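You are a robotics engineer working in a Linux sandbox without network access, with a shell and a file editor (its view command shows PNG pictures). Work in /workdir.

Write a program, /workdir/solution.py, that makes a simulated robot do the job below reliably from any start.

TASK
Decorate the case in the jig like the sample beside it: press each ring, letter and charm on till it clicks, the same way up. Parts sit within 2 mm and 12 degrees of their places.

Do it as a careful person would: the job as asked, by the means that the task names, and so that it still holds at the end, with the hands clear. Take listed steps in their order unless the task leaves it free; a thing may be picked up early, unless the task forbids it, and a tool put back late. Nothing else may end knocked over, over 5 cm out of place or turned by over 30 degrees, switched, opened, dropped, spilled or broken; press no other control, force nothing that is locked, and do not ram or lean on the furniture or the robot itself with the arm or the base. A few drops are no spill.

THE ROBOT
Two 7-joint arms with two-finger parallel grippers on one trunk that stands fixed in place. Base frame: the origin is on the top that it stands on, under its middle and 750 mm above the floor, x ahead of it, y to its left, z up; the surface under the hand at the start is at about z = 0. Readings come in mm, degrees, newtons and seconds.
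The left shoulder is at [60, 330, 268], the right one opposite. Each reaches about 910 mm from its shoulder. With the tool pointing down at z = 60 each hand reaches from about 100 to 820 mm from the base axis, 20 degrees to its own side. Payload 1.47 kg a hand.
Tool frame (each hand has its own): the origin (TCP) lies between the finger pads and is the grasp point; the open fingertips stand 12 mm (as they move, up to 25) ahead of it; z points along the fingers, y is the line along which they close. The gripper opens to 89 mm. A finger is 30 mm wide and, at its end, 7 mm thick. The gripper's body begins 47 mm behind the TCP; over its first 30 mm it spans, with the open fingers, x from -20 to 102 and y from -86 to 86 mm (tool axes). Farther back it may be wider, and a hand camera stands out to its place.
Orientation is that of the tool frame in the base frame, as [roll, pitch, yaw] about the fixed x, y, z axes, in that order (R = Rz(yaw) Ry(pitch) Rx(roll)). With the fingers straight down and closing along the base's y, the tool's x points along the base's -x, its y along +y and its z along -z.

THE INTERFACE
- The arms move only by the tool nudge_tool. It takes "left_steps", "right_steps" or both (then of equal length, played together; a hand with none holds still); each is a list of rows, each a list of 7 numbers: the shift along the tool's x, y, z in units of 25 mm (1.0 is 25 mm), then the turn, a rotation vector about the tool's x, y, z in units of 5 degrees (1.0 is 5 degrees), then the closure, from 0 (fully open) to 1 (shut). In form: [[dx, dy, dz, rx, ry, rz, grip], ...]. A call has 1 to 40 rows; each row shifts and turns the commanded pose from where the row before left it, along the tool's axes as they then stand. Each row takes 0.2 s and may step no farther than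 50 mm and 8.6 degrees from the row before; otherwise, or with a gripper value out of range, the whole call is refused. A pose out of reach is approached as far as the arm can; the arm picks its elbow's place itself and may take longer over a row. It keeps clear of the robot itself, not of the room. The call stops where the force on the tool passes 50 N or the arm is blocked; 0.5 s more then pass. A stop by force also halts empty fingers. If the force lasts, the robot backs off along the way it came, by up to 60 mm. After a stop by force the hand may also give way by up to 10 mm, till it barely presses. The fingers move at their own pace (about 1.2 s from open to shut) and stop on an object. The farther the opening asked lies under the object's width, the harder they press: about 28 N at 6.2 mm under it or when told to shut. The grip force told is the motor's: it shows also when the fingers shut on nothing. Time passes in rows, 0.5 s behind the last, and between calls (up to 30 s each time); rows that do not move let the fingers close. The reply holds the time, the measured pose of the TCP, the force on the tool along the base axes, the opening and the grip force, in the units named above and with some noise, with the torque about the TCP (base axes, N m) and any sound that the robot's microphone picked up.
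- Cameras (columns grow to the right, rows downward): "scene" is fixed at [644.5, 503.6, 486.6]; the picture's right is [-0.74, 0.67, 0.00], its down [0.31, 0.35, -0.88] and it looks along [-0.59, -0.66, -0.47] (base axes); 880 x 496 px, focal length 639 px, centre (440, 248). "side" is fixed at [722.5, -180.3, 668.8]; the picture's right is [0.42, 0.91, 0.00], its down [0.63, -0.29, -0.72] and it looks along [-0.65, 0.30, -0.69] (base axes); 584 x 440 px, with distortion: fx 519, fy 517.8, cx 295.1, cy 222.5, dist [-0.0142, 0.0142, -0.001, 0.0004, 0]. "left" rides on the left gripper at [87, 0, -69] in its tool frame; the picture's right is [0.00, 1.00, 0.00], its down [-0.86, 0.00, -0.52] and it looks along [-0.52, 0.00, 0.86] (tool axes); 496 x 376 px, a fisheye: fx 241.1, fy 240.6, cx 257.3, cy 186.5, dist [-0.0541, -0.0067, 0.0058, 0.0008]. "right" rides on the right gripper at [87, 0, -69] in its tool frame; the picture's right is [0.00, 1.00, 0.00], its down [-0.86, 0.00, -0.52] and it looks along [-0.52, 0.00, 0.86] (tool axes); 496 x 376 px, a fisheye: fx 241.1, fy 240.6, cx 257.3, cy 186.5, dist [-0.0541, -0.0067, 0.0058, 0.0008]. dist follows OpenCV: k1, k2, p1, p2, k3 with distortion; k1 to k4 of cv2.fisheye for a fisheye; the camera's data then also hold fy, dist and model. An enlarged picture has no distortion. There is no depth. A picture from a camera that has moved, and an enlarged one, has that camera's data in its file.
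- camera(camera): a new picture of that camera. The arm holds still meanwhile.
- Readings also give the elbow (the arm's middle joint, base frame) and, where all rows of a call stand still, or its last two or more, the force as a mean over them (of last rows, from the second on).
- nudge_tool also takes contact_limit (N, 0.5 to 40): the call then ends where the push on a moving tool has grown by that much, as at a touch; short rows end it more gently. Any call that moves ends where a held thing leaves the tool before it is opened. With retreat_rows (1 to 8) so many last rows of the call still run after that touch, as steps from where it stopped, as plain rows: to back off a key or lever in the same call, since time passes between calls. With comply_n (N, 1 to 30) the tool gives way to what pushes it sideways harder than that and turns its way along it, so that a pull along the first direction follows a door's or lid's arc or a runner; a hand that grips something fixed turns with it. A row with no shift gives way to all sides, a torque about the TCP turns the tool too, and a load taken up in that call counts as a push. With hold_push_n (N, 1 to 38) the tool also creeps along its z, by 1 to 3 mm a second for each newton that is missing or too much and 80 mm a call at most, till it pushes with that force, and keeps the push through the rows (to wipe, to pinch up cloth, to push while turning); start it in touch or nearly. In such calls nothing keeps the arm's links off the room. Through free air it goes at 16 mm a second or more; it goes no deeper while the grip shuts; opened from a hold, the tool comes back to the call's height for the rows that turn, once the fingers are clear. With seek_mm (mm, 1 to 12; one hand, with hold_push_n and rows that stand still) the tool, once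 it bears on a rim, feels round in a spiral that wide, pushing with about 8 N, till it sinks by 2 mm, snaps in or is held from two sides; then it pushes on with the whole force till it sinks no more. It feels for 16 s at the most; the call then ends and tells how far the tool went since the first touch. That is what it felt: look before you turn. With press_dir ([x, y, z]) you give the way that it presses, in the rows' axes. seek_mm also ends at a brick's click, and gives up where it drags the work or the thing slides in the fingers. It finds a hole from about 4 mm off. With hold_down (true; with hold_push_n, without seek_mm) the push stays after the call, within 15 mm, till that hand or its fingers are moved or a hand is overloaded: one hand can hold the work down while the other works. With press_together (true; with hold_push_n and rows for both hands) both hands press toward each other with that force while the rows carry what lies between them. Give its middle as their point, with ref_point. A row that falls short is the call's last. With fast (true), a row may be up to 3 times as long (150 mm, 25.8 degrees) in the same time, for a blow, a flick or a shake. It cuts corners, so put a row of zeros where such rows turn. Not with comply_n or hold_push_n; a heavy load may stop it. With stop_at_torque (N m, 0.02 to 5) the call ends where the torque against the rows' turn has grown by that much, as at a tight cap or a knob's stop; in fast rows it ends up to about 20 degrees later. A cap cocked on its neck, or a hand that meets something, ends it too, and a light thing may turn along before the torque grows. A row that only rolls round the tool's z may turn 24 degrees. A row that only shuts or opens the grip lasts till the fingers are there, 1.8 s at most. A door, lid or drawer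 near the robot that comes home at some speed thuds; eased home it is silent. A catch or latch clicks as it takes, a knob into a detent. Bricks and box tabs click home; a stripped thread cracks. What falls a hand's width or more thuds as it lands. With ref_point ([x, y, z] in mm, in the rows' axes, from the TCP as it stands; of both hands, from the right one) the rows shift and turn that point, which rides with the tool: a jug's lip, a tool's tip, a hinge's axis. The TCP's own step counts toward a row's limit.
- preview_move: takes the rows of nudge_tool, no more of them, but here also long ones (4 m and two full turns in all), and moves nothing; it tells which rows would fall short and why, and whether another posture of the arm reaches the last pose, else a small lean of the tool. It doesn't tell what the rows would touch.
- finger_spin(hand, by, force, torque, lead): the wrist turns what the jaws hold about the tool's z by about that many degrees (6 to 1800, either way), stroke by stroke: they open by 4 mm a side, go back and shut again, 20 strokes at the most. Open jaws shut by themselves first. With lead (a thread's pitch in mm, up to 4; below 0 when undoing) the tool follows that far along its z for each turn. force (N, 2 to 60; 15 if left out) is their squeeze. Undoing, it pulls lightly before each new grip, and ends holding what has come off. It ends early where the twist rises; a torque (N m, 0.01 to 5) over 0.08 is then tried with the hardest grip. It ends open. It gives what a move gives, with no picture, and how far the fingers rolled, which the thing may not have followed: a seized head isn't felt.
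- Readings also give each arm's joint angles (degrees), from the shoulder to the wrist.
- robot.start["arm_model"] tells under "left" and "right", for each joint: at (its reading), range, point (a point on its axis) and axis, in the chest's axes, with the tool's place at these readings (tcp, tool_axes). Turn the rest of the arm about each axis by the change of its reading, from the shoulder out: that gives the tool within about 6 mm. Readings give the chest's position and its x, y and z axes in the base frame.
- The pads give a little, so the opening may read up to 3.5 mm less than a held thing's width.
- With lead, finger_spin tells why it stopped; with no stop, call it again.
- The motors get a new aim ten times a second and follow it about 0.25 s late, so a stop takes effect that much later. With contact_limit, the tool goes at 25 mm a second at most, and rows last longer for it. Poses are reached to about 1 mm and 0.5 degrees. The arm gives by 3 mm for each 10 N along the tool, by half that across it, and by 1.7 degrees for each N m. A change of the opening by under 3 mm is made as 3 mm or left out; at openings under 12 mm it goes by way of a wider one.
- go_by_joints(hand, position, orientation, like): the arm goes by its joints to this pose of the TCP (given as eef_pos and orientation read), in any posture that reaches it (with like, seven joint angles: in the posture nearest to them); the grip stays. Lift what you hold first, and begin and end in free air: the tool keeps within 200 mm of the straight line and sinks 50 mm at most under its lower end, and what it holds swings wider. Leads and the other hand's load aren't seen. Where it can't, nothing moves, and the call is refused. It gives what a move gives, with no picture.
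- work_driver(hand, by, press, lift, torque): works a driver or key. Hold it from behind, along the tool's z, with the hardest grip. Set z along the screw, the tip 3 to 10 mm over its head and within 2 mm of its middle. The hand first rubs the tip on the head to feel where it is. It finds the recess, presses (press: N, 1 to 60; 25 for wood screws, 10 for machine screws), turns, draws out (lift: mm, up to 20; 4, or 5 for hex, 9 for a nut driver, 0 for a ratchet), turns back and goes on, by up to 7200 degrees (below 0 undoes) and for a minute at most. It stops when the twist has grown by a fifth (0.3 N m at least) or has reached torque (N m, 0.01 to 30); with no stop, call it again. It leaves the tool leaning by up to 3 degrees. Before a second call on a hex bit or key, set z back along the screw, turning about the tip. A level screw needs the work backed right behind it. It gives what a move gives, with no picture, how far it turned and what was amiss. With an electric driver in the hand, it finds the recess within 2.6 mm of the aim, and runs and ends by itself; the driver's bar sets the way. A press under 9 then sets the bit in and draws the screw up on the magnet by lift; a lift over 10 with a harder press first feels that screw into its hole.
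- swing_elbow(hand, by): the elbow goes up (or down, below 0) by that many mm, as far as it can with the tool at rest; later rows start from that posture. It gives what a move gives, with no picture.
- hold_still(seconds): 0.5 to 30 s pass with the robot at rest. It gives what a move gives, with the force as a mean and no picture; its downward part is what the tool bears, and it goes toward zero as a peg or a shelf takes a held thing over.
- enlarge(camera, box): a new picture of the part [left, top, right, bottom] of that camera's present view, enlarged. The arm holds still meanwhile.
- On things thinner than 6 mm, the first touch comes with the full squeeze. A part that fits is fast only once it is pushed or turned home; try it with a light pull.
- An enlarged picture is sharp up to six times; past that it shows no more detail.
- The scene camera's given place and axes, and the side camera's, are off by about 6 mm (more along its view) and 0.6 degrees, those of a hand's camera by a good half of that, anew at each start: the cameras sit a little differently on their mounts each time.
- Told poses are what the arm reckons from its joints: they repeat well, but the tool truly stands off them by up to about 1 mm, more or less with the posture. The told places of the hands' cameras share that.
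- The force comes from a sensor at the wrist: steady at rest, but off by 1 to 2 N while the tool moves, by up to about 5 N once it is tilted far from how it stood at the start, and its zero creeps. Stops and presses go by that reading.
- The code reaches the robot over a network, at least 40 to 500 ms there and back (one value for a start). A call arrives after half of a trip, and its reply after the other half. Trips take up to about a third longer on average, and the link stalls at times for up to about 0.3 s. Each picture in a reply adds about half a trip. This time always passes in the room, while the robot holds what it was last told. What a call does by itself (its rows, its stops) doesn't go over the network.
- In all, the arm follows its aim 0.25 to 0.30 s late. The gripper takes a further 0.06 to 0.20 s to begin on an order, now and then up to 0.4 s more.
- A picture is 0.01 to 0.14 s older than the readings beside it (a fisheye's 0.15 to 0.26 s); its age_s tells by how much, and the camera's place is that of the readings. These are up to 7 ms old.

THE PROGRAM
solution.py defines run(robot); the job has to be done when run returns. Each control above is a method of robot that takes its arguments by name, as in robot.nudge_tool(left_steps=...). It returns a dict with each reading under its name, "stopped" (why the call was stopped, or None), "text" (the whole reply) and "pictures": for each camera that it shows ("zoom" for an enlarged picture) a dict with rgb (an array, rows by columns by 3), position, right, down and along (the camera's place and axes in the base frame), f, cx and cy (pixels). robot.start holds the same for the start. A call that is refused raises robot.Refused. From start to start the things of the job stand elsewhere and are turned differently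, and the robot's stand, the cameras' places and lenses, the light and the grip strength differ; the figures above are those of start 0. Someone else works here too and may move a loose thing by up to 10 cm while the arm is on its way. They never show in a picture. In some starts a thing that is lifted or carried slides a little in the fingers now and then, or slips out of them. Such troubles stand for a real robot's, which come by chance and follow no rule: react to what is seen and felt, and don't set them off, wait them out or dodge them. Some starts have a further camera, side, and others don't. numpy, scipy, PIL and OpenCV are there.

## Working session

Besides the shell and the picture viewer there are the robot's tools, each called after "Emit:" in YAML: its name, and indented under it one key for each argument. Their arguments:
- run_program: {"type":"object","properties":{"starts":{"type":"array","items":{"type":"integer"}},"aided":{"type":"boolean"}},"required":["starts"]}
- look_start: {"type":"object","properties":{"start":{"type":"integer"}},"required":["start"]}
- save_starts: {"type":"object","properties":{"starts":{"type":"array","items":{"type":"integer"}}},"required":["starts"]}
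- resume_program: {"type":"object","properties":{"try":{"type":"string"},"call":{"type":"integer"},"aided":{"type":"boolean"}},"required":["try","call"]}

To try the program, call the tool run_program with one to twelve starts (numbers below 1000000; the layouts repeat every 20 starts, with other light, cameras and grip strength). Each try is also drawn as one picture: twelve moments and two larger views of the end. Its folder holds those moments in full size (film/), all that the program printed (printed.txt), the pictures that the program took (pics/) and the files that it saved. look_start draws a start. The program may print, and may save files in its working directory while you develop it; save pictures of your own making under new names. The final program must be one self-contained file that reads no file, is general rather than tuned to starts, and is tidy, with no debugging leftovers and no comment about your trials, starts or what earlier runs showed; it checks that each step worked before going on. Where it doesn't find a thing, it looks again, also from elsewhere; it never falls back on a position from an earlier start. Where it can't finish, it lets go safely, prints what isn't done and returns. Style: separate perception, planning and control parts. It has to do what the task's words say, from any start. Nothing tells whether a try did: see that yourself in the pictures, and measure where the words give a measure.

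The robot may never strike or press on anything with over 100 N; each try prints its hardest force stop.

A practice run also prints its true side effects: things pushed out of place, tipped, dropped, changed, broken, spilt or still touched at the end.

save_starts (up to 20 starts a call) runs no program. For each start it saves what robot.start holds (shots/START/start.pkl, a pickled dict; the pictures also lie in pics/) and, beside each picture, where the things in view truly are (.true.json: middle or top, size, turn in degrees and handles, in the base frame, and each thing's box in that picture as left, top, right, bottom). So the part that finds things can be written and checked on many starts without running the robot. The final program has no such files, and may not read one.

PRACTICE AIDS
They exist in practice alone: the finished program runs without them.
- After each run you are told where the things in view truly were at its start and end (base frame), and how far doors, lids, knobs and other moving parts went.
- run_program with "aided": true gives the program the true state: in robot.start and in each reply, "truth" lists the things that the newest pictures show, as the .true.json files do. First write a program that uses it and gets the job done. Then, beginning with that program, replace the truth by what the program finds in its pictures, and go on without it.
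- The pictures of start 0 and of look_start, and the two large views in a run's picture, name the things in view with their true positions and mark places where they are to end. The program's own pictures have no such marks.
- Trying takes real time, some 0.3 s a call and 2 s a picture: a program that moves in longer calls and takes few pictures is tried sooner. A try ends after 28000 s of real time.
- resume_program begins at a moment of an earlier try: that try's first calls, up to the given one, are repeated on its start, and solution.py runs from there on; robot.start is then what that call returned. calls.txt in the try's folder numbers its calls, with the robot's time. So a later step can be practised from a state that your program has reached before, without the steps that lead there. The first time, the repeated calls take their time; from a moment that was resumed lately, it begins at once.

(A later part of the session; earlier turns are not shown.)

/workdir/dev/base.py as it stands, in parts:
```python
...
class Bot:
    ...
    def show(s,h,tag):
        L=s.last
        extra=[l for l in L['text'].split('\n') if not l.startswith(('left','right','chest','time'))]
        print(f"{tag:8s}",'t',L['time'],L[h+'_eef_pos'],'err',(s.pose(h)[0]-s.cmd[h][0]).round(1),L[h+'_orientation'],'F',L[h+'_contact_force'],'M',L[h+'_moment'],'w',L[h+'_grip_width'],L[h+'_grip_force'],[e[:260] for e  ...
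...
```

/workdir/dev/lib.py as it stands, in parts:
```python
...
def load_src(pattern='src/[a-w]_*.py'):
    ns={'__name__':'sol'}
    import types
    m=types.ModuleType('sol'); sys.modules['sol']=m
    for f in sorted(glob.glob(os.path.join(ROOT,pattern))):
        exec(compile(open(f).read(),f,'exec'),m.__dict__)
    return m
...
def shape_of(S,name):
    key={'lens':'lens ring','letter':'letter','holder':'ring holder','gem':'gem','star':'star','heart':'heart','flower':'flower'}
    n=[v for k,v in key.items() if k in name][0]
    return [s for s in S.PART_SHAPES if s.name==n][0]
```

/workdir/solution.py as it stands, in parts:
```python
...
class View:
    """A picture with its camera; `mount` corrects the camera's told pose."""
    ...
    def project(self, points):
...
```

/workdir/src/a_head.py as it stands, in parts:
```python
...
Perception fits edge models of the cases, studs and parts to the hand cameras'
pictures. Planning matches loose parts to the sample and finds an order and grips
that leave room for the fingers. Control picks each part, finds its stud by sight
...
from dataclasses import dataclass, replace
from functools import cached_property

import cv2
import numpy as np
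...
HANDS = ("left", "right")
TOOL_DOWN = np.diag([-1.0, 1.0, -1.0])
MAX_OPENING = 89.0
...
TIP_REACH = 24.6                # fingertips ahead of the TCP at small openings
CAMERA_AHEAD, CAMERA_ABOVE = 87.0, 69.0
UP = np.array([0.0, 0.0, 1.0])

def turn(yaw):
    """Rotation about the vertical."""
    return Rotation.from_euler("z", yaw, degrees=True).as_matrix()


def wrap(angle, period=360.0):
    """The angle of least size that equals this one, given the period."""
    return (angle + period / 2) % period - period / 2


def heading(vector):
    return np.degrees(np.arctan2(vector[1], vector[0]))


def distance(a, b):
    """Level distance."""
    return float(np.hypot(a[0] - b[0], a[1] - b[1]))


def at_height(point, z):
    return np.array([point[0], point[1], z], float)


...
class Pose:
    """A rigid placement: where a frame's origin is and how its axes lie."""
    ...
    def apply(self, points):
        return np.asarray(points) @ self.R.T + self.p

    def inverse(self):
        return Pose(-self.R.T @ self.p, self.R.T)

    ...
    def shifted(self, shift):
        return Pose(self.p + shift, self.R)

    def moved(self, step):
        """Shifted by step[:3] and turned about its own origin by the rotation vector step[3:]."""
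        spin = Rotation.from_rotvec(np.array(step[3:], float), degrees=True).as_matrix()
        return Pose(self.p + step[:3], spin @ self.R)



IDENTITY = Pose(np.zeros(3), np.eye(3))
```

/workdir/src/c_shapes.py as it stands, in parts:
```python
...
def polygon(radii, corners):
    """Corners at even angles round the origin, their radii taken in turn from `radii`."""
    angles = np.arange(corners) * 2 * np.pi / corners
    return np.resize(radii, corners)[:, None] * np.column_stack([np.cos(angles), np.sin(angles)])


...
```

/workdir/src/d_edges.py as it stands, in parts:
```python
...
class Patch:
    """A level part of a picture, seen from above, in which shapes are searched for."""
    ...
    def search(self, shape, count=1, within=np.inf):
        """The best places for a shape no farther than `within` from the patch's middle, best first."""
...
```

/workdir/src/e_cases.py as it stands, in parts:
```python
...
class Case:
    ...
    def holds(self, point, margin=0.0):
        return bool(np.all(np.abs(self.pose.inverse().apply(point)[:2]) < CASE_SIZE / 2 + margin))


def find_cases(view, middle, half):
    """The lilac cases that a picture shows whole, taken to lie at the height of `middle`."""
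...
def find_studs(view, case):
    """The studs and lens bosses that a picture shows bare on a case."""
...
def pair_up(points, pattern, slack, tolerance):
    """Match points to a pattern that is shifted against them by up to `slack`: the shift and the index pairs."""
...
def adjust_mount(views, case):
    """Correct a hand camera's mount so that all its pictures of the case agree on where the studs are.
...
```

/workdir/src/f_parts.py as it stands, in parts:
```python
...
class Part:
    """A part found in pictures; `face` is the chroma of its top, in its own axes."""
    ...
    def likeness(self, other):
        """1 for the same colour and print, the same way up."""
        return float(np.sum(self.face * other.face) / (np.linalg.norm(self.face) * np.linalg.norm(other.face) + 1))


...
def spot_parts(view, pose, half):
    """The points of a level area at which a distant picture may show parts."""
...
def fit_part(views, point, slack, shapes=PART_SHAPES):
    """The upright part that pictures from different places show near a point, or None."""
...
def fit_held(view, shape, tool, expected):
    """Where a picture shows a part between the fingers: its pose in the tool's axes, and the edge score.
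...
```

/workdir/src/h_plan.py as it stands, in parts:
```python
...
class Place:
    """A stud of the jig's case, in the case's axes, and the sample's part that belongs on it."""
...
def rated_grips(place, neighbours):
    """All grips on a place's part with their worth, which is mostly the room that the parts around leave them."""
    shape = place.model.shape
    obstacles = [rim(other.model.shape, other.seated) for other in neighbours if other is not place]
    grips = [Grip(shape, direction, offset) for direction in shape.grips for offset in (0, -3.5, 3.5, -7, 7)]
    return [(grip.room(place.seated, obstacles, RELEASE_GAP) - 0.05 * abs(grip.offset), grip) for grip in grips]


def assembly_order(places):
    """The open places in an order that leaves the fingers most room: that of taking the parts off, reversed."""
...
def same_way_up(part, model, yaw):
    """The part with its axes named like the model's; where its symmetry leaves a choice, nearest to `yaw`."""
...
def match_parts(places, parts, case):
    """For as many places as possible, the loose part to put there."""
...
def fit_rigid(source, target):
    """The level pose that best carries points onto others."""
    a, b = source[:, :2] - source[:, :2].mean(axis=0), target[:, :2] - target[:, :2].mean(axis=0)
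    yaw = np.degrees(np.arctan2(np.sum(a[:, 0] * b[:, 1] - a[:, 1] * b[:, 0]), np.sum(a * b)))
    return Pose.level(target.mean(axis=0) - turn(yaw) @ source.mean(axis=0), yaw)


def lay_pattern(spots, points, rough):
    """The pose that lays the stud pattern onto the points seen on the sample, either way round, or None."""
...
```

```bash
cd /workdir && python3 -c "
import pickle
st=pickle.load(open('shots/0/start.pkl','rb')); print(st['arm_model']['right']['range'], list(st))" && cat > src/m_arm.py <<'E'


# ---------------------------------------------------------------- control: the arms

class Setback(Exception):
    """A step didn't work out as planned."""


def tool_down(point, yaw):
    return Pose(np.array(point, float), turn(yaw) @ TOOL_DOWN)


def tool_yaw(pose):
    return wrap(pose.yaw + 180)


class Arm:
    """One arm with its gripper and camera. `aim` is the commanded pose, from which rows are counted."""

    def __init__(self, robot, hand):
        self.robot, self.hand = robot, hand
        self.reading = robot.start
        model = robot.start["arm_model"][hand]
        self.shoulder = np.array(model["point"][0], float)
        self.wrist_sense = np.sign(model["axis"][6][2])
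        self.lens = View(robot.start["pictures"][hand])
        self.lens_in_tool = self.tool.inverse() @ self.lens.told
        self.mount = IDENTITY
        self.aim = self.tool
        self.closure = 1 - self.opening / MAX_OPENING
        self.rest = tool_down(at_height(self.shoulder + [250, 120 * np.sign(self.shoulder[1]), 0], 300), 180)

    @property
    def tool(self):
        angles = self.reading[self.hand + "_orientation"]
        return Pose(np.array(self.reading[self.hand + "_eef_pos"], float),
                    Rotation.from_euler("xyz", angles, degrees=True).as_matrix())

    @property
    def opening(self):
        return self.reading[self.hand + "_grip_width"]

    @property
    def heard_click(self):
        return any("snap" in line or "click" in line for line in self.reading["text"].splitlines() if "heard" in line)

    def wrist_angle(self, pose):
        """About how far the last joint is from the middle of its range at this pose."""
        return wrap(pose.yaw - heading(pose.p - self.shoulder))

    def strain(self, pose):
        """How awkward a pose is; up to 1 is within easy reach."""
        return max(abs(distance(pose.p, self.shoulder) - 430) / 250, abs(self.wrist_angle(pose)) / 150)

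    def rows(self, goals, step, twist=8.0):
        """Rows along straight lines through the goals, turning the way round that the wrist allows."""
        rows, before = [], self.aim
        wrist = self.wrist_sense * self.reading[self.hand + "_joint angles"][6]
        for start, goal in zip([self.aim, *goals], goals):
            wrist -= wrap(heading(goal.p - self.shoulder) - heading(start.p - self.shoulder))
            spin = wrap(goal.yaw - start.yaw)
            if abs(spin) > 20 or distance(start.p, goal.p) > 60:
                spin = wrap(wrist + spin) - wrist
            wrist += spin
            lean = Rotation.from_matrix((turn(spin) @ start.R).T @ goal.R).as_rotvec()
            turning = abs(spin) + np.degrees(np.linalg.norm(lean))
            count = int(np.ceil(max(np.linalg.norm(goal.p - start.p) / step, turning / twist)))
            for share in np.linspace(0, 1, count + 1)[1:]:
                pose = Pose(start.p + share * (goal.p - start.p),
                            turn(share * spin) @ start.R @ Rotation.from_rotvec(share * lean).as_matrix())
                change, before = before.inverse() @ pose, pose
                spin_row = Rotation.from_matrix(change.R).as_rotvec(degrees=True)
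                rows.append([*(change.p / 25).tolist(), *(spin_row / 5).tolist(), self.closure])
        return rows

    def still(self, count):
        return [[0.0] * 6 + [self.closure]] * count

    def send(self, rows, **options):
        """Play rows; gives the reason if they were stopped."""
        for first in range(0, len(rows), 40):
            self.reading = self.robot.nudge_tool(**{self.hand + "_steps": rows[first:first + 40]}, **options)
            if self.reading["stopped"]:
                return self.reading["stopped"]
        return None

    def way(self, *goals):
        """Waypoints through the goals that go up first and down last."""
        waypoints = []
        for start, goal in zip([self.aim, *goals], goals):
            if abs(start.p[2] - goal.p[2]) > 10 and distance(start.p, goal.p) > 15:
                low, high = sorted([start, goal], key=lambda pose: pose.p[2])
                waypoints.append(Pose(at_height(low.p, high.p[2]), low.R))
            waypoints.append(goal)
        return waypoints

    def reaches(self, *goals):
        rows = self.rows(self.way(*goals), 150, 30)
        try:
            return not rows or "every row is in reach" in self.robot.preview_move(**{self.hand + "_steps": rows})["text"]
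        except self.robot.Refused:
            return False

    def move(self, goal, step=40.0):
        """Go through free air."""
        stopped = self.send(self.rows(self.way(goal), step) + self.still(2))
        if not stopped and np.linalg.norm(self.tool.p - goal.p) > 1.5:
            stopped = self.send(self.still(3))
        miss = goal.inverse() @ self.tool
        miss_turn = Rotation.from_matrix(miss.R).as_rotvec(degrees=True)
        if stopped or np.linalg.norm(miss.p) > 4 or np.linalg.norm(miss_turn) > 3:
            self.aim = self.tool
            raise Setback(f"the {self.hand} arm didn't arrive ({stopped or 'out of reach'})")
        self.aim = goal @ IDENTITY.moved(0.3 * np.concatenate([miss.p, miss_turn]))

    def feel(self, goal, limit, step=3.0):
        """Go slowly toward a pose, until the push on the tool has grown by `limit`; tells whether it did."""
        start, line = self.aim.p, goal.p - self.aim.p
        stopped = self.send(self.rows([goal], step) + self.still(1), contact_limit=limit)
        self.aim = goal
        if stopped:
            self.aim = Pose(start + line * (self.tool.p - start) @ line / (line @ line), goal.R)
        return bool(stopped)

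    def rise(self, height, step=8.0):
        """Go straight up, if the TCP is lower than `height`."""
        if self.aim.p[2] < height - 1:
            self.move(Pose(at_height(self.aim.p, height), self.aim.R), step)

    def open_to(self, opening, now=True):
        """Set the fingers' opening, at once or with the next move."""
        self.closure = float(np.clip(1 - opening / MAX_OPENING, 0, 1))
        if now:
            self.send(self.still(1))

    def park(self):
        if np.linalg.norm(self.aim.p - self.rest.p) > 10:
            self.move(self.rest)

    def look_around(self):
        return View(self.robot.camera(camera=self.hand)["pictures"][self.hand], self.mount)

    def look(self, point, radius):
        """An enlarged picture of what lies within `radius` of a point."""
        self.lens.camera = self.tool @ self.lens_in_tool @ self.mount
        half = max(self.lens.focal[0] * np.arctan(radius / np.linalg.norm(point - self.lens.camera.p)), 41)
        size = np.array(self.lens.rgb.shape[1::-1])
        middle = np.clip(self.lens.project(point), half, size - half)
        box = np.clip(np.concatenate([middle - half, middle + half]), 0, np.tile(size, 2))
        reply = self.robot.enlarge(camera=self.hand, box=[int(round(v)) for v in box])
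        return View(reply["pictures"]["zoom"], self.mount)


class Crew:
    """Both arms, of which one at a time works over the table."""

    def __init__(self, robot):
        self.arms = [Arm(robot, hand) for hand in HANDS]

    def call(self, arm):
        for other in self.arms:
            if other is not arm:
                other.park()
        return arm

    def nearest(self, *points):
        """The arms, that with the easier reach to all these points first."""
        return sorted(self.arms, key=lambda arm: max(abs(distance(point, arm.shoulder) - 430) for point in points))
E
cat > src/n_scout.py <<'E'


# ---------------------------------------------------------------- control: looking

CASE_TOP_GUESS = 25.0           # until the fingers have felt it
LOOK_HEIGHT = 95.0              # TCP over the jig's case for a look straight down, clear of what stands around
SURVEY_HEIGHT = 165.0
HOVER = 20.0                    # fingertips over the case's top while carrying
TRAVEL_OPENING = 28.0


def vantage(point, height, yaw, back=0.0, aside=0.0):
    """The tool's pose that puts the camera over a point, set back from it and aside by so much."""
    return tool_down(at_height(point, height) + turn(yaw) @ [CAMERA_AHEAD - back, aside, 0], yaw)


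class Scout:
    """Moves the hands' cameras about, and keeps what they have found."""

    def __init__(self, robot, crew):
        self.robot, self.crew = robot, crew
        self.jig = self.sample = None
        self.studs = []             # (shape, point in the axes of the jig's case)
        self.case_top = {}          # for each calibrated arm, the height at which it feels the jig's case

    @property
    def level(self):
        return self.jig.pose.p[2]

    def watch(self, arm, point, height, yaw=None, back=0.0, aside=0.0):
        """Put the camera over a point: at this yaw if the arm can, else at the easiest one."""
        poses = [vantage(point, height, (yaw or 0) + extra, back, aside) for extra in (0, 90, 180, 270)]
        poses.sort(key=lambda pose: -1 if yaw is not None and pose is poses[0] and arm.strain(pose) < 1
                   else arm.strain(pose))
        for pose in poses:
            if arm.reaches(pose):
                return arm.move(pose)
        raise Setback(f"the {arm.hand} arm can't look at ({point[0]:.0f}, {point[1]:.0f})")

    def overviews(self):
        """The cases in wide pictures, taken from one place after the other."""
        for point in ([270, -120], [270, 120], [430, -250], [430, 250], [220, -380], [220, 380], [560, 0]):
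            arm = self.crew.call(self.crew.nearest(point)[0])
            try:
                self.watch(arm, point, 300)
            except Setback:
                continue
            yield find_cases(arm.look_around(), at_height([400, 0], CASE_TOP_GUESS), (400, 700))

    def find_jig_and_sample(self):
        at_start = (find_cases(View(self.robot.start["pictures"][hand]), at_height([400, 0], CASE_TOP_GUESS), (400, 700))
                    for hand in HANDS)
        for cases in chain(at_start, self.overviews()):
            for jig, sample in permutations(cases, 2):
                if jig.bare > 0.9 and sample.bare < 0.82 and distance(jig.pose.p, sample.pose.p) < 400:
                    self.jig, self.sample = jig, sample
                    return
        raise Setback("the jig and the sample weren't found")

    def calibrate(self, arm):
        """Correct the camera's mount from pictures of the studs all round, and its height by a touch."""
        self.crew.call(arm).open_to(0, now=False)
        middle, views = self.jig.pose.p, []
        yaws = sorted((self.jig.pose.yaw + extra for extra in (0, 90, 180, 270)),
                      key=lambda yaw: arm.wrist_angle(tool_down(middle, yaw)))
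        for count, yaw in enumerate(yaws):
            stations = [(150, 45, 35 * (-1) ** count, 80), (LOOK_HEIGHT, 5, 0, 55), (65, 80, 0, 55)]
            for height, back, aside, radius in stations[::(-1) ** count]:
                pose = vantage(middle, self.level + height, yaw, back, aside)
                if arm.strain(pose) < 1.1 and arm.reaches(pose):
                    arm.move(pose)
                    views.append(arm.look(middle, radius))
        fit = adjust_mount(views, self.jig) if len(views) >= 5 else None
        if fit is None or fit[2] > 0.5 or len(fit[1]) < 6:
            raise Setback(f"the {arm.hand} camera's pictures of the studs don't agree")
        mount, studs, _ = fit
        points = np.array([point for _, point in studs])
        seen_top = points[0, 2] - STUD.height
        felt_top = self.feel_case(arm, studs, seen_top)
        arm.mount = mount.shifted(views[0].told.R.T @ UP * (felt_top - seen_top))
        self.case_top[arm] = felt_top
        if not self.studs:
            self.jig.pose = Pose(at_height(middle, felt_top), self.jig.pose.R)
            self.studs = [(shape, at_height(self.jig.pose.inverse().apply(point), 0)) for shape, point in studs]

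    def feel_case(self, arm, studs, seen_top):
        """The height of the case's top, by a light touch of the shut fingers where it is farthest from the studs."""
        spots = self.jig.pose.apply([[x, y, 0] for x in range(-55, 56, 2) for y in range(-16, 17, 2)])
        spot = max(spots, key=lambda spot: min(distance(spot, point) - 1.5 * shape.radius for shape, point in studs))
        above = min((tool_down(at_height(spot, seen_top + TIP_REACH + 25), self.jig.pose.yaw + extra)
                     for extra in (0, 90, 180, 270)), key=arm.strain)
        arm.move(above)
        if not arm.feel(above.shifted(-45 * UP), TOUCH, 2.0):
            raise Setback(f"the {arm.hand} fingers didn't meet the case")
        felt = arm.tool.p[2] - TIP_REACH
        arm.open_to(TRAVEL_OPENING, now=False)
        arm.rise(felt + TIP_REACH + HOVER)
        return felt

    def surveyor(self, point):
        return self.crew.call(next(arm for arm in self.crew.nearest(point) if arm in self.case_top))

    def inspect(self, arm, middle, points):
        """Identify the parts near these points from close pictures, from further places as long as one isn't plain."""
        views, parts = [[] for _ in points], [None] * len(points)
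        for count, (back, aside) in enumerate(((30, -45), (30, 45), (110, 0), (70, -110))):
            unsure = [i for i, part in enumerate(parts) if not (part and part.legible) and (part or count < 3)]
            if not unsure:
                break
            self.watch(arm, middle, self.level + SURVEY_HEIGHT, tool_yaw(arm.aim), back, aside)
            for i in unsure:
                views[i].append(arm.look(points[i], 28))
                if count:
                    parts[i] = fit_part(views[i][-2:] if not parts[i] else views[i], points[i], 9) or parts[i]
        return parts

    def read_sample(self):
        """The places on the jig's case that get a part, each with the sample's part for it."""
        arm = self.surveyor(self.sample.pose.p)
        spots = np.array([spot for _, spot in self.studs])
        top = self.sample.pose.shifted(LETTER.height * UP)
        for back, aside in ((50, 0), (70, 60), (70, -60)):
            self.watch(arm, top.p, self.level + SURVEY_HEIGHT + 30, None, back, aside)
            points = spot_parts(arm.look(top.p, 100), top, CASE_SIZE / 2 + 10)
            pattern = lay_pattern(spots, np.reshape(points, (-1, 3)), top) if points else None
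            if pattern:
                break
        else:
            raise Setback("the sample's parts don't match the studs of the case")
        parts = self.inspect(arm, top.p, pattern.apply(spots))
        found = [i for i, part in enumerate(parts) if part]
        self.sample.pose = fit_rigid(spots[found], np.array([parts[i].pose.p for i in found]))
        return [Place(*self.studs[i], parts[i], parts[i].pose.yaw - self.sample.pose.yaw) for i in found]

    def gather(self, places):
        """Search the table around the jig, area by area, until there is a loose part for each of these places."""
        areas = [(x, y) for x in (-75, 45, -195, 165) for y in (-105, 105, 0, -220, 220)]
        parts, matches = [], {}
        for x, y in sorted(areas, key=lambda area: (max(abs(area[0]), abs(area[1])) > 110, area[1] == 0)):
            area = self.jig.pose @ Pose.level([x, y, 0], 0)
            arm = self.surveyor(area.p)
            try:
                self.watch(arm, area.p, self.level + SURVEY_HEIGHT + 20, None, 40)
                points = spot_parts(arm.look(area.p, 95), area, (76, 72))
                known = [part.pose.p for part in parts] + [(self.jig.pose @ p.seated).p for p in places if p.done]
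                points = [point for point in points if not self.sample.holds(point)
                          and all(distance(point, other) > 10 for other in known)]
                for part in self.inspect(arm, area.p, points):
                    if part and all(distance(part.pose.p, other.pose.p) > 10 for other in parts):
                        parts.append(part)
            except Setback:
                continue
            matches = match_parts([place for place in places if not place.done], parts, self.jig)
            if len(matches) == sum(not place.done for place in places):
                break
        return matches

    def sight_stud(self, arm, place, places, yaw):
        """Look straight down at a place, and bring the case's pose up to date by its stud."""
        for _ in range(2):
            self.jig.pose = Pose(at_height(self.jig.pose.p, self.case_top[arm]), self.jig.pose.R)
            bare = [other for other in places if not other.done]
            expected = self.jig.pose.apply([other.spot + STUD.height * UP for other in bare])
            target = expected[bare.index(place)]
            self.watch(arm, target, self.level + LOOK_HEIGHT, yaw)
            points = np.reshape([s.pose.p for s in find_studs(arm.look(target, 40), self.jig)], (-1, 3))
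            pairs = dict(pair_up(expected, points, 7, 1.5)[1]) if len(points) else {}
            if bare.index(place) in pairs:
                self.jig.pose = self.jig.pose.shifted(points[pairs[bare.index(place)]] - target)
                return
            self.find_jig_again(arm)
            yaw += 180
        raise Setback("its stud isn't to be seen")

    def find_jig_again(self, arm):
        self.watch(arm, self.jig.pose.p, self.level + SURVEY_HEIGHT + 60, None, 70)
        cases = find_cases(arm.look(self.jig.pose.p, 200), self.jig.pose.p, (200, 200))
        for case in sorted(cases, key=lambda case: distance(case.pose.p, self.jig.pose.p))[:1]:
            self.jig.pose = Pose.level(case.pose.p, self.jig.pose.yaw + wrap(case.pose.yaw - self.jig.pose.yaw, 180))

    def sight_part(self, arm, part, hover):
        """Measure a part anew, from straight above and then from the pose in which the fingers wait over it."""
        self.watch(arm, part.pose.p, self.level + LOOK_HEIGHT, tool_yaw(hover))
        views = [arm.look(part.pose.p, 22)]
        arm.move(hover)
        views.append(arm.look(part.pose.p, 22))
        return fit_part(views, part.pose.p, 5, [part.shape])
E
cat > src/p_job.py <<'E'


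# ---------------------------------------------------------------- control: fitting the parts

PRESS_FORCES = (16, 24, 32, 40)
STUD_TOP = 2.45                 # a part that rests higher than this over its seat has missed the stud
MAX_ATTEMPTS = 4


class Job:
    """Takes the parts to their places, one by one."""

    def __init__(self, robot):
        self.crew = Crew(robot)
        self.scout = Scout(robot, self.crew)
        self.places = []

    def prepare(self):
        for arm in self.crew.arms:
            arm.open_to(TRAVEL_OPENING, now=False)
        self.scout.find_jig_and_sample()
        for arm in self.crew.nearest(self.scout.jig.pose.p):
            try:
                self.scout.calibrate(arm)
            except Setback as trouble:
                print("Working without an arm:", trouble)
        if not self.scout.case_top:
            raise Setback("neither arm could measure the jig")
        self.places = self.scout.read_sample()

    def decorate(self):
        supply = self.scout.gather(self.places)
        for place in assembly_order(self.places):
            if place in supply:
                self.transfer(place, supply[place])

    def choose(self, place, part):
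        """The arm, grip and camera side that leave most room and strain least, among those in reach."""
        seat = self.scout.jig.pose @ place.seated
        options = []
        for worth, grip in rated_grips(place, [other for other in self.places if other.done]):
            for arm, side in product(self.scout.case_top, (90, -90)):
                strain = max(arm.strain(grip.tool(pose, side)) for pose in (part.pose, seat))
                options.append((min(worth, 2.5) + 0.3 * worth - strain ** 2 - 3 * (strain > 1), arm, grip, side))
        tried = []
        for _, arm, grip, side in sorted(options, key=lambda option: -option[0]):
            if (arm, grip.direction, side) not in tried:
                tried.append((arm, grip.direction, side))
                pick, put = grip.tool(part.pose, side), grip.tool(seat, side)
                if self.crew.call(arm).reaches(self.over(pick), pick, self.over(pick), self.over(put), put):
                    return arm, grip, side
        raise Setback("no arm reaches both it and its place")

    def over(self, pose):
        return Pose(at_height(pose.p, self.scout.level + TIP_REACH + HOVER), pose.R)

    def transfer(self, place, part):
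        arm, grip, side = self.choose(place, part)
        self.scout.sight_stud(arm, place, self.places, tool_yaw(grip.tool(self.scout.jig.pose @ place.seated, side)))
        held = self.pick(arm, place, part, grip, side)
        self.put(arm, place, grip, held)

    def pick(self, arm, place, part, grip, side):
        """Take a part; gives its pose in the tool's axes."""
        arm.open_to(grip.width + 9, now=False)
        seen = self.scout.sight_part(arm, part, self.over(grip.tool(part.pose, side)))
        if seen is None:
            raise Setback("the part is no longer where it was")
        part = same_way_up(seen, place.model, part.pose.yaw)
        grasp = grip.tool(part.pose, side)
        if arm.feel(grasp.shifted(9 * UP), TOUCH) or arm.feel(grasp, TOUCH):
            raise Setback("the fingers met something")
        held = arm.tool.inverse() @ part.pose
        arm.open_to(0)
        if abs(arm.opening - grip.width) > 2:
            raise Setback("the fingers missed the part")
        self.first = fit_held(arm.look(part.pose.p, 22), part.shape, arm.tool, held)
        DBG('pick', arm, place, part, grip, grasp, held, self.first)
        arm.rise(self.over(grasp).p[2])
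        return held

    def put(self, arm, place, grip, held):
        shape = place.model.shape
        seat = self.scout.jig.pose @ place.seated
        held = Pose(np.array([held.p[0], self.first[0].p[1], held.p[2]]), held.R)
        goal = tool_down(np.zeros(3), tool_yaw(seat @ held.inverse()))
        goal = goal.shifted(seat.p - goal.apply(held.p))
        arm.move(self.over(goal).shifted(-8 * goal.R[:, 0]), 25)
        view = arm.look(seat.p + 5 * UP, 28)
        now = fit_held(view, shape, arm.tool, held)
        stud = Patch(view, (self.scout.jig.pose @ Pose.level(place.spot + STUD.height * UP, 0)), (12, 12), 8.0).search(place.stud, within=5)[0]
        DBG('hover', arm, seat, now, self.first, stud)
        for attempt, (dx, dy) in enumerate([(0, 0), *polygon(1.0, 6)]):
            aim = goal.shifted([dx, dy, 0])
            arm.feel(aim.shifted(7 * UP), TOUCH)
            arm.feel(aim.shifted(-3 * UP), TOUCH, 1.5)
            level = arm.tool.p[2] - goal.p[2]
            DBG('touch', arm, goal, level)
            if level < STUD_TOP:
                break
            arm.rise(goal.p[2] + 7)
        for force in PRESS_FORCES:
            arm.feel(arm.aim.shifted(-25 * UP), force, 1.5)
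            DBG('press', arm, goal, force)
            if arm.heard_click or arm.tool.p[2] < goal.p[2] - 0.8:
                break
        place.done = clicked = arm.heard_click
        arm.open_to(arm.opening + 2 * RELEASE_GAP)
        arm.rise(self.over(goal).p[2])
        if not clicked:
            arm.open_to(0)
            top = tool_down(seat.p + TIP_REACH * UP, tool_yaw(goal))
            arm.feel(top.shifted(7 * UP), TOUCH)
            arm.feel(top.shifted(-3 * UP), TOUCH, 1.5)
            DBG('toptouch', arm, top, 0)
            for force in PRESS_FORCES[1:]:
                arm.feel(arm.aim.shifted(-25 * UP), force, 1.5)
                DBG('toppress', arm, top, force)
                if arm.heard_click:
                    place.done = True
                    break
            arm.rise(self.over(goal).p[2])
            arm.open_to(TRAVEL_OPENING, now=False)


def run(robot):
    job = Job(robot)
    job.prepare()
    job.decorate()
    for arm in job.crew.arms:
        arm.park()
E
python3 - <<'E'
p='/workdir/src/a_head.py'; s=open(p).read()
s=s.replace('from functools import cached_property\n','from functools import cached_property\nfrom itertools import chain, permutations, product\n')
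s=s.replace("CAMERA_AHEAD, CAMERA_ABOVE = 87.0, 69.0\n","CAMERA_AHEAD = 87.0             # a hand's camera from its TCP, along the tool's x\nTOUCH = 4.5                     # the push that counts as a touch\n")
open(p,'w').write(s)
E
cat > dev/debug.py <<'E'


# ---- dev only
import pickle, time as _time
np.set_printoptions(precision=2, suppress=True, linewidth=200)
_views=[]
def _rv(R): return Rotation.from_matrix(R).as_rotvec(degrees=True)
def _h(p): return f"{p.p} tilt {np.degrees(np.arctan2(p.R[0,2],-p.R[2,2])):.1f}"
def _arm(arm,goal):
    r=arm.reading; h=arm.hand
    return f"t{r['time']:.0f} err {arm.tool.p-goal.p} rot {_rv(arm.tool.R@goal.R.T).round(1)} F {r[h+'_contact_force']} w {arm.opening} {'SNAP' if arm.heard_click else ''} {[l for l in r['text'].splitlines() if 'heard' in l and 'snap' not in l] or ''}"
def DBG(tag,arm,*a):
    if tag=='pick':
        place,part,grip,grasp,held,first=a
        print(f"PICK {place} {arm.hand} yaw {tool_yaw(grasp):.0f} dir {grip.direction} off {grip.offset} part {part.pose.p} {part.pose.yaw:.1f} view {len(_views)-1}")
        print('   ',_arm(arm,grasp),'held',held.p,'seen-held',first[0].p-held.p,_h(first[0]).split(']')[1],round(first[1],2))
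    elif tag=='hover':
        seat,now,first,stud=a
        print('    hover moved',now[0].p-first[0].p,_h(now[0]).split(']')[1],round(now[1],2),'stud(tool xy)',(arm.tool.R.T@(stud.pose.p-seat.p))[:2],round(stud.score,2),'seat',seat.p,'view',len(_views)-1)
    else:
        print('   ',tag,_arm(arm,a[0]),round(a[1],2))
_look=Arm.look
def look(self,point,radius):
    v=_look(self,point,radius)
    _views.append(dict(hand=self.hand,point=np.array(point),tool=(self.tool.p,self.tool.R),mount=(self.mount.p,self.mount.R),pic=dict(rgb=cv2.imencode('.png',v.rgb)[1],position=v.told.p,right=v.told.R[:,0],down=v.told.R[:,1],along=v.told.R[:,2],f=v.focal[0],cx=v.centre[0]+.5,cy=v.centre[1]+.5)))
    v.index=len(_views)-1
    return v
Arm.look=look
def _wrap(owner,name,show):
    f=owner[name] if isinstance(owner,dict) else getattr(owner,name)
    def g(*a,**k):
        r=f(*a,**k); show(r,*a,**k); return r
    if isinstance(owner,dict): owner[name]=g
    else: setattr(owner,name,g)
_wrap(globals(),'adjust_mount',lambda r,views,case: print('mount',len(views),r and (r[0].p,_rv(r[0].R),len(r[1]),r[1][0][1][2].round(1),round(r[2],2))))
_wrap(Scout,'calibrate',lambda r,s,arm: print('calibrated',arm.hand,round(s.case_top[arm],2),'t',arm.reading['time']))
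_wrap(Scout,'read_sample',lambda r,s: print('sample',s.sample.pose.p,round(s.sample.pose.yaw,1),'jig',s.jig.pose.p,round(s.jig.pose.yaw,1),''.join(f"\n   {p.model.shape.name:12}{p.spot[:2]} {wrap(p.yaw,p.model.shape.period or 1e-9):.1f} {s.sample.pose.inverse().apply(p.model.pose.p)-p.spot} {np.linalg.norm(p.model.face,axis=2).mean():.0f}" for p in r)))
_wrap(Scout,'inspect',lambda r,s,arm,m,pts: print('inspect',arm.hand,m.round(),'t',arm.reading['time'],'view',len(_views),[f"{p.shape.name}{p.pose.p.round(1)}" if p else f"None{q.round()}" for p,q in zip(r,pts)] if len(pts)!=len(s.studs) else sum(p is None for p in r)))
_wrap(Scout,'gather',lambda r,s,places: print('gather',len(r),[round(v.likeness(k.model),2) for k,v in r.items() if v.shape is LETTER]))
_run=run
def run(robot):
    t=_time.process_time()
    try: _run(robot)
    finally:
        pickle.dump(_views,open('views.pkl','wb')); print('cpu',round(_time.process_time()-t),'views',len(_views))
E
cat > dev/build.sh <<'E'
#!/bin/bash
cd /workdir
if [ "$1" = final ]; then cat src/[a-w]_*.py > solution.py; else cat src/[a-w]_*.py dev/debug.py $@ > solution.py; fi
python3 -c "import ast;ast.parse(open('solution.py').read())"; wc -l solution.py
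E
chmod +x dev/build.sh; dev/build.sh; python3 - <<'E'
import sys; sys.path.insert(0,'/workdir/dev')
import lib,numpy as np,time
S=lib.load_src()
ST=np.array([(-64,-27),(-64,0),(-64,27),(-33,-18),(-33,0),(-33,18),(-4,-27),(-4,-9),(-4,9),(-4,27),(30,-18),(62,-18),(22,22),(43,22),(64,22)],float)
N='flower holder heart letter letter letter letter letter letter letter gem star lens lens lens'.split()
P=[S.Place(S.STUD,S.at_height(p,0),S.Part(lib.shape_of(S,n),None,None),0) for p,n in zip(ST,N)]
t=time.time(); O=S.assembly_order(P); print(time.time()-t)
for p in O:
    w,g=max(S.rated_grips(p,[q for q in P if q.done]),key=lambda x:x[0]); p.done=True
    print(p,g.direction,g.offset,round(w,2),round(g.width,1))
E
```

```text
[[-175.0, 175.0], [-116.0, 118.0], [-175.0, 175.0], [-3.0, 181.0], [-175.0, 175.0], [-95.0, 178.0], [-175.0, 175.0]] ['stopped', 'text', 'time', 'left_eef_pos', 'left_orientation', 'left_contact_force', 'left_moment', 'left_grip_width', 'left_grip_force', 'left_joint angles', 'left_elbow', 'right_eef_pos', 'right_orientation', 'right_contact_force', 'right_moment', 'right_grip_width', 'right_grip_force', 'right_joint angles', 'right_elbow', 'chest position', 'chest axes', 'pictures', 'arm_model']
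1172 solution.py
0.3026702404022217
the letter at (-4, 27) mm from the case's middle 0 0 4.0 15.0
the letter at (-4, 9) mm from the case's middle 0 -7 2.16 15.0
the letter at (-4, -9) mm from the case's middle 0 -7 2.16 15.0
the letter at (-4, -27) mm from the case's middle 0 -7 2.16 15.0
the flower at (-64, -27) mm from the case's middle 30 0 4.0 17.0
the ring holder at (-64, 0) mm from the case's middle 0 0 4.0 27.0
the letter at (-33, 0) mm from the case's middle 90 0 4.0 15.0
the letter at (-33, 18) mm from the case's middle 0 7 2.16 15.0
the letter at (-33, -18) mm from the case's middle 0 -7 2.16 15.0
the lens ring at (22, 22) mm from the case's middle 90 -3.5 3.83 18.0
the lens ring at (43, 22) mm from the case's middle 90 -3.5 3.83 18.0
the lens ring at (64, 22) mm from the case's middle 90 -3.5 3.83 18.0
the heart at (-64, 27) mm from the case's middle 0 3.5 3.83 16.8
the star at (62, -18) mm from the case's middle 0 0 4.0 19.9
the gem at (30, -18) mm from the case's middle 75 0 4.0 16.4
```

Emit:
run_program:
  starts: [0]

```text
start 0: the program crashed; ended at 113 s after 84 calls; force stops 0; side effects: none; picture: runs/011_start0/film.png
truly, at the start (base frame, mm): lens ring middle [321.0, 145.0, 29.0], turned -90.0 degrees; lens ring middle [271.0, 95.0, 29.0], turned -90.0 degrees; lens ring middle [371.0, -69.0, 29.0], turned -90.0 degrees; star charm middle [222.0, -69.0, 30.0], turned -90.0 degrees; gem charm middle [371.0, 145.0, 30.0], turned -90.0 degrees; red letter tile middle [271.0, -117.0, 30.0], turned -90.0 degrees; yellow letter tile middle [221.0, 145.0, 30.0], turned -90.0 degrees; yellow letter tile middle [321.0, -117.0, 30.0], turned -90.0 degrees; blue letter tile middle [371.0, 95.0, 30.0], turned -90.0 degrees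; blue letter tile middle [271.0, -69.0, 30.0], turned -90.0 degrees; green letter tile middle [321.0, 95.0, 30.0], turned -90.0 degrees; orange letter tile middle [371.0, -117.0, 30.0], turned -90.0 degrees; heart charm middle [220.0, -117.0, 30.0], turned -90.0 degrees; finger ring holder middle [271.0, 145.0, 30.0], turned -90.0 degrees; flower charm middle [321.0, -69.0, 30.0], turned -90.0 degrees; sample case middle [321.0, -195.0, 15.0], turned -90.0 degrees
truly, at the end (base frame, mm): lens ring middle [321.0, 145.0, 29.0], turned -90.0 degrees; lens ring middle [271.0, 95.0, 29.0], turned -90.0 degrees; lens ring middle [371.0, -69.0, 29.0], turned -90.0 degrees; star charm middle [222.0, -69.0, 30.0], turned -90.0 degrees; gem charm middle [371.0, 145.0, 30.0], turned -90.0 degrees; red letter tile middle [271.0, -117.0, 30.0], turned -90.0 degrees; yellow letter tile middle [221.0, 145.0, 30.0], turned -90.0 degrees; yellow letter tile middle [321.0, -117.0, 30.0], turned -90.0 degrees; blue letter tile middle [371.0, 95.0, 30.0], turned -90.0 degrees; blue letter tile middle [271.0, -69.0, 30.0], turned -90.0 degrees; green letter tile middle [321.0, 95.0, 30.0], turned -90.0 degrees; orange letter tile middle [371.0, -117.0, 30.0], turned -90.0 degrees; heart charm middle [220.0, -117.0, 30.0], turned -90.0 degrees; finger ring holder middle [271.0, 145.0, 30.0], turned -90.0 degrees; flower charm middle [321.0, -69.0, 30.0], turned -90.0 degrees; studded case middle [322.0, 12.0, 27.0], turned -90.0 degrees
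truly, parts that move: sealer time dial turns from -45 (shut) to 45 (open) degrees: -45 at the start, -45 to -45 on the way, -45 at the end
mount 12 (array([-2.53,  1.15, -4.72]), array([-0.36,  0.18, -0.16]), 15, np.float64(32.8), np.float64(0.28))
Working without an arm: the right arm didn't arrive (out of reach)
mount 12 (array([ 0.61,  2.25, -0.51]), array([-0.34,  0.26,  0.01]), 15, np.float64(33.8), np.float64(0.12))
Working without an arm: the left arm didn't arrive (out of reach)
cpu 8 views 24
Traceback (most recent call last):
  File "solution.py", line 1170, in run
    try: _run(robot)
         ~~~~^^^^^^^
  File "solution.py", line 1124, in run
    job.prepare()
    ~~~~~~~~~~~^^
  File "solution.py", line 1024, in prepare
    raise Setback("neither arm could measure the jig")
<run_path>.Setback: neither arm could measure the jig
```

```bash
cd /workdir && sed -i 's|start + line \* (self.tool.p - start) @ line / (line @ line)|start + line * np.dot(self.tool.p - start, line) / np.dot(line, line)|' src/m_arm.py && dev/build.sh && wc -l src/* && tail -12 runs/011_start0/calls.txt | cut -c1-200
```

```text
1172 solution.py
   86 src/a_head.py
   43 src/b_view.py
   74 src/c_shapes.py
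  129 src/d_edges.py
   98 src/e_cases.py
   82 src/f_parts.py
  129 src/h_plan.py
  168 src/m_arm.py
  187 src/n_scout.py
  131 src/p_job.py
 1127 total
73 92.9 s nudge_tool
74 93.0 s enlarge
75 93.2 s preview_move
76 94.8 s nudge_tool
77 95.0 s enlarge
78 95.1 s preview_move
79 97.0 s nudge_tool
80 97.0 s enlarge
81 106.4 s nudge_tool
82 110.0 s nudge_tool
83 111.7 s nudge_tool
84 112.9 s nudge_tool
```

Emit:
run_program:
  starts: [0]

```text
start 0: the program crashed; ended at 118 s after 86 calls; force stops 0; side effects: none; picture: runs/012_start0/film.png
truly, at the start (base frame, mm): lens ring middle [321.0, 145.0, 29.0], turned -90.0 degrees; lens ring middle [271.0, 95.0, 29.0], turned -90.0 degrees; lens ring middle [371.0, -69.0, 29.0], turned -90.0 degrees; star charm middle [222.0, -69.0, 30.0], turned -90.0 degrees; gem charm middle [371.0, 145.0, 30.0], turned -90.0 degrees; red letter tile middle [271.0, -117.0, 30.0], turned -90.0 degrees; yellow letter tile middle [221.0, 145.0, 30.0], turned -90.0 degrees; yellow letter tile middle [321.0, -117.0, 30.0], turned -90.0 degrees; blue letter tile middle [371.0, 95.0, 30.0], turned -90.0 degrees; blue letter tile middle [271.0, -69.0, 30.0], turned -90.0 degrees; green letter tile middle [321.0, 95.0, 30.0], turned -90.0 degrees; orange letter tile middle [371.0, -117.0, 30.0], turned -90.0 degrees; heart charm middle [220.0, -117.0, 30.0], turned -90.0 degrees; finger ring holder middle [271.0, 145.0, 30.0], turned -90.0 degrees; flower charm middle [321.0, -69.0, 30.0], turned -90.0 degrees; sample case middle [321.0, -195.0, 15.0], turned -90.0 degrees
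truly, at the end (base frame, mm): lens ring middle [321.0, 145.0, 29.0], turned -90.0 degrees; lens ring middle [271.0, 95.0, 29.0], turned -90.0 degrees; lens ring middle [371.0, -69.0, 29.0], turned -90.0 degrees; star charm middle [222.0, -69.0, 30.0], turned -90.0 degrees; gem charm middle [371.0, 145.0, 30.0], turned -90.0 degrees; red letter tile middle [271.0, -117.0, 30.0], turned -90.0 degrees; yellow letter tile middle [221.0, 145.0, 30.0], turned -90.0 degrees; yellow letter tile middle [321.0, -117.0, 30.0], turned -90.0 degrees; blue letter tile middle [371.0, 95.0, 30.0], turned -90.0 degrees; blue letter tile middle [271.0, -69.0, 30.0], turned -90.0 degrees; green letter tile middle [321.0, 95.0, 30.0], turned -90.0 degrees; orange letter tile middle [371.0, -117.0, 30.0], turned -90.0 degrees; heart charm middle [220.0, -117.0, 30.0], turned -90.0 degrees; finger ring holder middle [271.0, 145.0, 30.0], turned -90.0 degrees; flower charm middle [321.0, -69.0, 30.0], turned -90.0 degrees; sample case middle [321.0, -195.0, 15.0], turned -90.0 degrees
truly, parts that move: sealer time dial turns from -45 (shut) to 45 (open) degrees: -45 at the start, -45 to -45 on the way, -45 at the end
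mount 12 (array([-2.6 ,  0.4 , -2.81]), array([-0.25,  0.19, -0.19]), 15, np.float64(30.8), np.float64(0.25))
calibrated right 29.7 t 54.7
mount 12 (array([0.59, 1.11, 0.84]), array([-0.44,  0.27,  0.06]), 15, np.float64(31.7), np.float64(0.12))
calibrated left 30.2 t 107.5
cpu 8 views 25
Traceback (most recent call last):
  File "solution.py", line 1170, in run
    try: _run(robot)
         ~~~~^^^^^^^
  File "solution.py", line 1124, in run
    job.prepare()
    ~~~~~~~~~~~^^
  File "solution.py", line 1025, in prepare
    self.places = self.scout.read_sample()
                  ~~~~~~~~~~~~~~~~~~~~~~^^
  File "solution.py", line 1159, in g
    r=f(*a,**k); show(r,*a,**k); return r
  File "solution.py", line 939, in read_sample
    parts = self.inspect(arm, top.p, pattern.apply(spots))
  File "solution.py", line 1159, in g
    r=f(*a,**k); show(r,*a,**k); return r
  File "solution.py", line 919, in inspect
    self.watch(arm, middle, self.level + SURVEY_HEIGHT, tool_yaw(arm.aim), back, aside)
    ~~~~~~~~~~^^^^^^^^^^^^^^^^^^^^^^^^^^^^^^^^^^^^^^^^^^^^^^^^^^^^^^^^^^^^^^^^^^^^^^^^^
  File "solution.py", line 842, in watch
    poses.sort(key=lambda pose: -1 if yaw is not None and pose is poses[0] and arm.strain(pose) < 1
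    ~~~~~~~~~~^^^^^^^^^^^^^^^^^^^^^^^^^^^^^^^^^^^^^^^^^^^^^^^^^^^^^^^^^^^^^^^^^^^^^^^^^^^^^^^^^^^^^
  File "solution.py", line 842, in <lambda>
    poses.sort(key=lambda pose: -1 if yaw is not None and pose is poses[0] and arm.strain(pose) < 1
                                                                  ~~~~~^^^
IndexError: list index out of range
```

```bash
cd /workdir && python3 - <<'E'
p='src/n_scout.py'; s=open(p).read()
s=s.replace('''        poses.sort(key=lambda pose: -1 if yaw is not None and pose is poses[0] and arm.strain(pose) < 1
                   else arm.strain(pose))
        for pose in poses:
''','''        wanted = poses[:1] if yaw is not None and arm.strain(poses[0]) < 1 else []
        for pose in wanted + sorted(poses[len(wanted):], key=arm.strain):
''')
open(p,'w').write(s)
E
dev/build.sh; python3 -m pyflakes solution.py; python3 -m pylint --version
```

```text
1171 solution.py
python3.13: No module named pyflakes
python3.13: No module named pylint
```

Emit:
run_program:
  starts: [0]

```text
start 0: the program ran to its end; ended at 764 s after 539 calls; force stops 0; side effects: none; picture: runs/013_start0/film.png
truly, at the start (base frame, mm): lens ring middle [321.0, 145.0, 29.0], turned -90.0 degrees; lens ring middle [271.0, 95.0, 29.0], turned -90.0 degrees; lens ring middle [371.0, -69.0, 29.0], turned -90.0 degrees; star charm middle [222.0, -69.0, 30.0], turned -90.0 degrees; gem charm middle [371.0, 145.0, 30.0], turned -90.0 degrees; red letter tile middle [271.0, -117.0, 30.0], turned -90.0 degrees; yellow letter tile middle [221.0, 145.0, 30.0], turned -90.0 degrees; yellow letter tile middle [321.0, -117.0, 30.0], turned -90.0 degrees; blue letter tile middle [371.0, 95.0, 30.0], turned -90.0 degrees; blue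 letter tile middle [271.0, -69.0, 30.0], turned -90.0 degrees; green letter tile middle [321.0, 95.0, 30.0], turned -90.0 degrees; orange letter tile middle [371.0, -117.0, 30.0], turned -90.0 degrees; heart charm middle [220.0, -117.0, 30.0], turned -90.0 degrees; finger ring holder middle [271.0, 145.0, 30.0], turned -90.0 degrees; flower charm middle [321.0, -69.0, 30.0], turned -90.0 degrees; sample case middle [321.0, -195.0, 15.0], turned -90.0 degrees
truly, at the end (base frame, mm): lens ring middle [344.0, 33.0, 34.0], turned -90.0 degrees; lens ring middle [365.0, 33.0, 34.0], turned -90.0 degrees; lens ring middle [386.0, 33.0, 34.0], turned -90.0 degrees; star charm middle [385.0, -7.0, 34.0], turned -90.0 degrees; gem charm middle [352.0, -7.0, 35.0], turned -90.0 degrees; red letter tile middle [318.0, 38.0, 34.0], turned -90.0 degrees; yellow letter tile middle [318.0, 2.0, 34.0], turned -90.0 degrees; yellow letter tile middle [318.0, 20.0, 34.0], turned 0.0 degrees; blue letter tile middle [318.0, -16.0, 34.0], turned -90.0 degrees; blue letter tile middle [289.0, 29.0, 34.0], turned -90.0 degrees; green letter tile middle [289.0, 11.0, 34.0], turned -90.0 degrees; orange letter tile middle [289.0, -7.0, 34.0], turned -90.0 degrees; heart charm middle [257.0, 38.0, 34.0], turned -88.0 degrees; finger ring holder middle [258.0, 11.0, 35.0], turned -90.0 degrees; flower charm middle [258.0, -16.0, 34.0], turned -90.0 degrees; sealer time dial middle [407.0, 500.0, 34.0], turned to -45.0 degrees (shut -45.0, open 45.0)
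truly, parts that move: sealer time dial turns from -45 (shut) to 45 (open) degrees: -45 at the start, -45 to -45 on the way, -45 at the end
iew 148
    touch t654 err [-0.11  0.48  2.52] rot [-0.1  0.   0. ] F [-0.1, 0.1, 1.7] w 17.6   2.52
    touch t658 err [ 0.99 -0.22  2.32] rot [-0.  0.  0.] F [-0.3, 0.6, 0.8] w 17.6   2.32
    press t660 err [1.39 0.48 2.42] rot [-0.1  0.   0. ] F [-0.5, 0.4, 2.3] w 17.6   16
    press t662 err [0.69 1.18 1.32] rot [-0.2 -0.1  0.2] F [-0.4, -0.8, 2.9] w 17.6 SNAP  24
PICK the lens ring at (67, 26) mm from the case's middle right yaw 180 dir 90 off -3.5 part [369.99 -69.22  31.32] -0.1 view 152
    t676 err [-0.09  0.23 -0.62] rot [-0.1 -0.2  0. ] F [0.0, 0.7, 0.8] w 17.6   held [-3.44  0.19 19.77] seen-held [ 0.17 -0.2  -0.06]  tilt 0.4 0.96
    hover moved [-0.09  0.01  0.02]  tilt 0.6 0.87 stud(tool xy) [-0.03 -0.11] 0.91 seat [384.27  34.25  35.6 ] view 153
    touch t685 err [0.18 0.26 1.53] rot [ 0.1  0.2 -0. ] F [-0.3, 0.1, 1.6] w 17.6   1.53
    press t687 err [0.08 0.16 0.23] rot [ 0.1  0.2 -0. ] F [-0.7, 0.1, 0.5] w 17.6 SNAP  16
PICK the star at (65, -14) mm from the case's middle left yaw 90 dir 0 off 0 part [220.82 -68.63  32.84] 0.2 view 157
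    t709 err [ 0.23 -0.37  0.06] rot [ 0.  -0.1 -0.1] F [-0.2, -0.3, 0.0] w 19.5   held [-0.37  1.41 18.46] seen-held [ 2.   -0.46 -2.27]  tilt -0.2 0.71
    hover moved [-0.23  0.17  0.48]  tilt -0.1 0.66 stud(tool xy) [ 2.13 -0.05] 0.54 seat [383.26  -5.01  38.  ] view 158
    touch t718 err [ 0.49 -0.62  0.74] rot [ 0.  -0.1  0.1] F [0.0, 0.0, 0.4] w 19.5   0.74
    press t720 err [ 0.49 -1.02  0.74] rot [ 0.  -0.1  0.1] F [-0.3, 0.1, 1.4] w 19.5   16
    press t722 err [ 0.39 -1.42  0.64] rot [ 0.  -0.1  0.2] F [-0.7, 0.8, 2.7] w 19.5   24
    press t725 err [ 0.29 -1.22 -0.76] rot [ 0.  -0.1  0.1] F [-0.2, 0.3, 1.3] w 19.5 SNAP  32
PICK the gem at (33, -14) mm from the case's middle left yaw 165 dir 75 off 0 part [370.32 145.21  33.48] 0.3 view 162
    t741 err [ 0.38 -0.21  0.32] rot [-0.  -0.1  0.1] F [-0.2, -0.1, -0.2] w 16.6   held [-0.55 -0.08 18.82] seen-held [-1.02  0.03  1.18]  tilt 2.0 0.86
    hover moved [-0.19 -0.05  0.49]  tilt 2.1 0.84 stud(tool xy) [-0.25  0.49] 0.55 seat [351.3   -5.85  38.  ] view 163
    touch t750 err [-0.32 -0.36  1.88] rot [ 0.1 -0.1  0.1] F [-0.7, 0.3, 0.4] w 16.6   1.88
    press t752 err [-0.42 -0.46  1.48] rot [ 0.1 -0.1  0.1] F [-0.7, 0.3, 0.6] w 16.6   16
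    press t754 err [-0.42 -0.66  1.38] rot [ 0.1 -0.1  0.1] F [-1.3, 1.4, 2.2] w 16.6   24
    press t757 err [-0.72 -0.26  0.08] rot [ 0.1 -0.1  0.1] F [-1.1, 0.9, 0.5] w 16.6 SNAP  32
cpu 113 views 164
```

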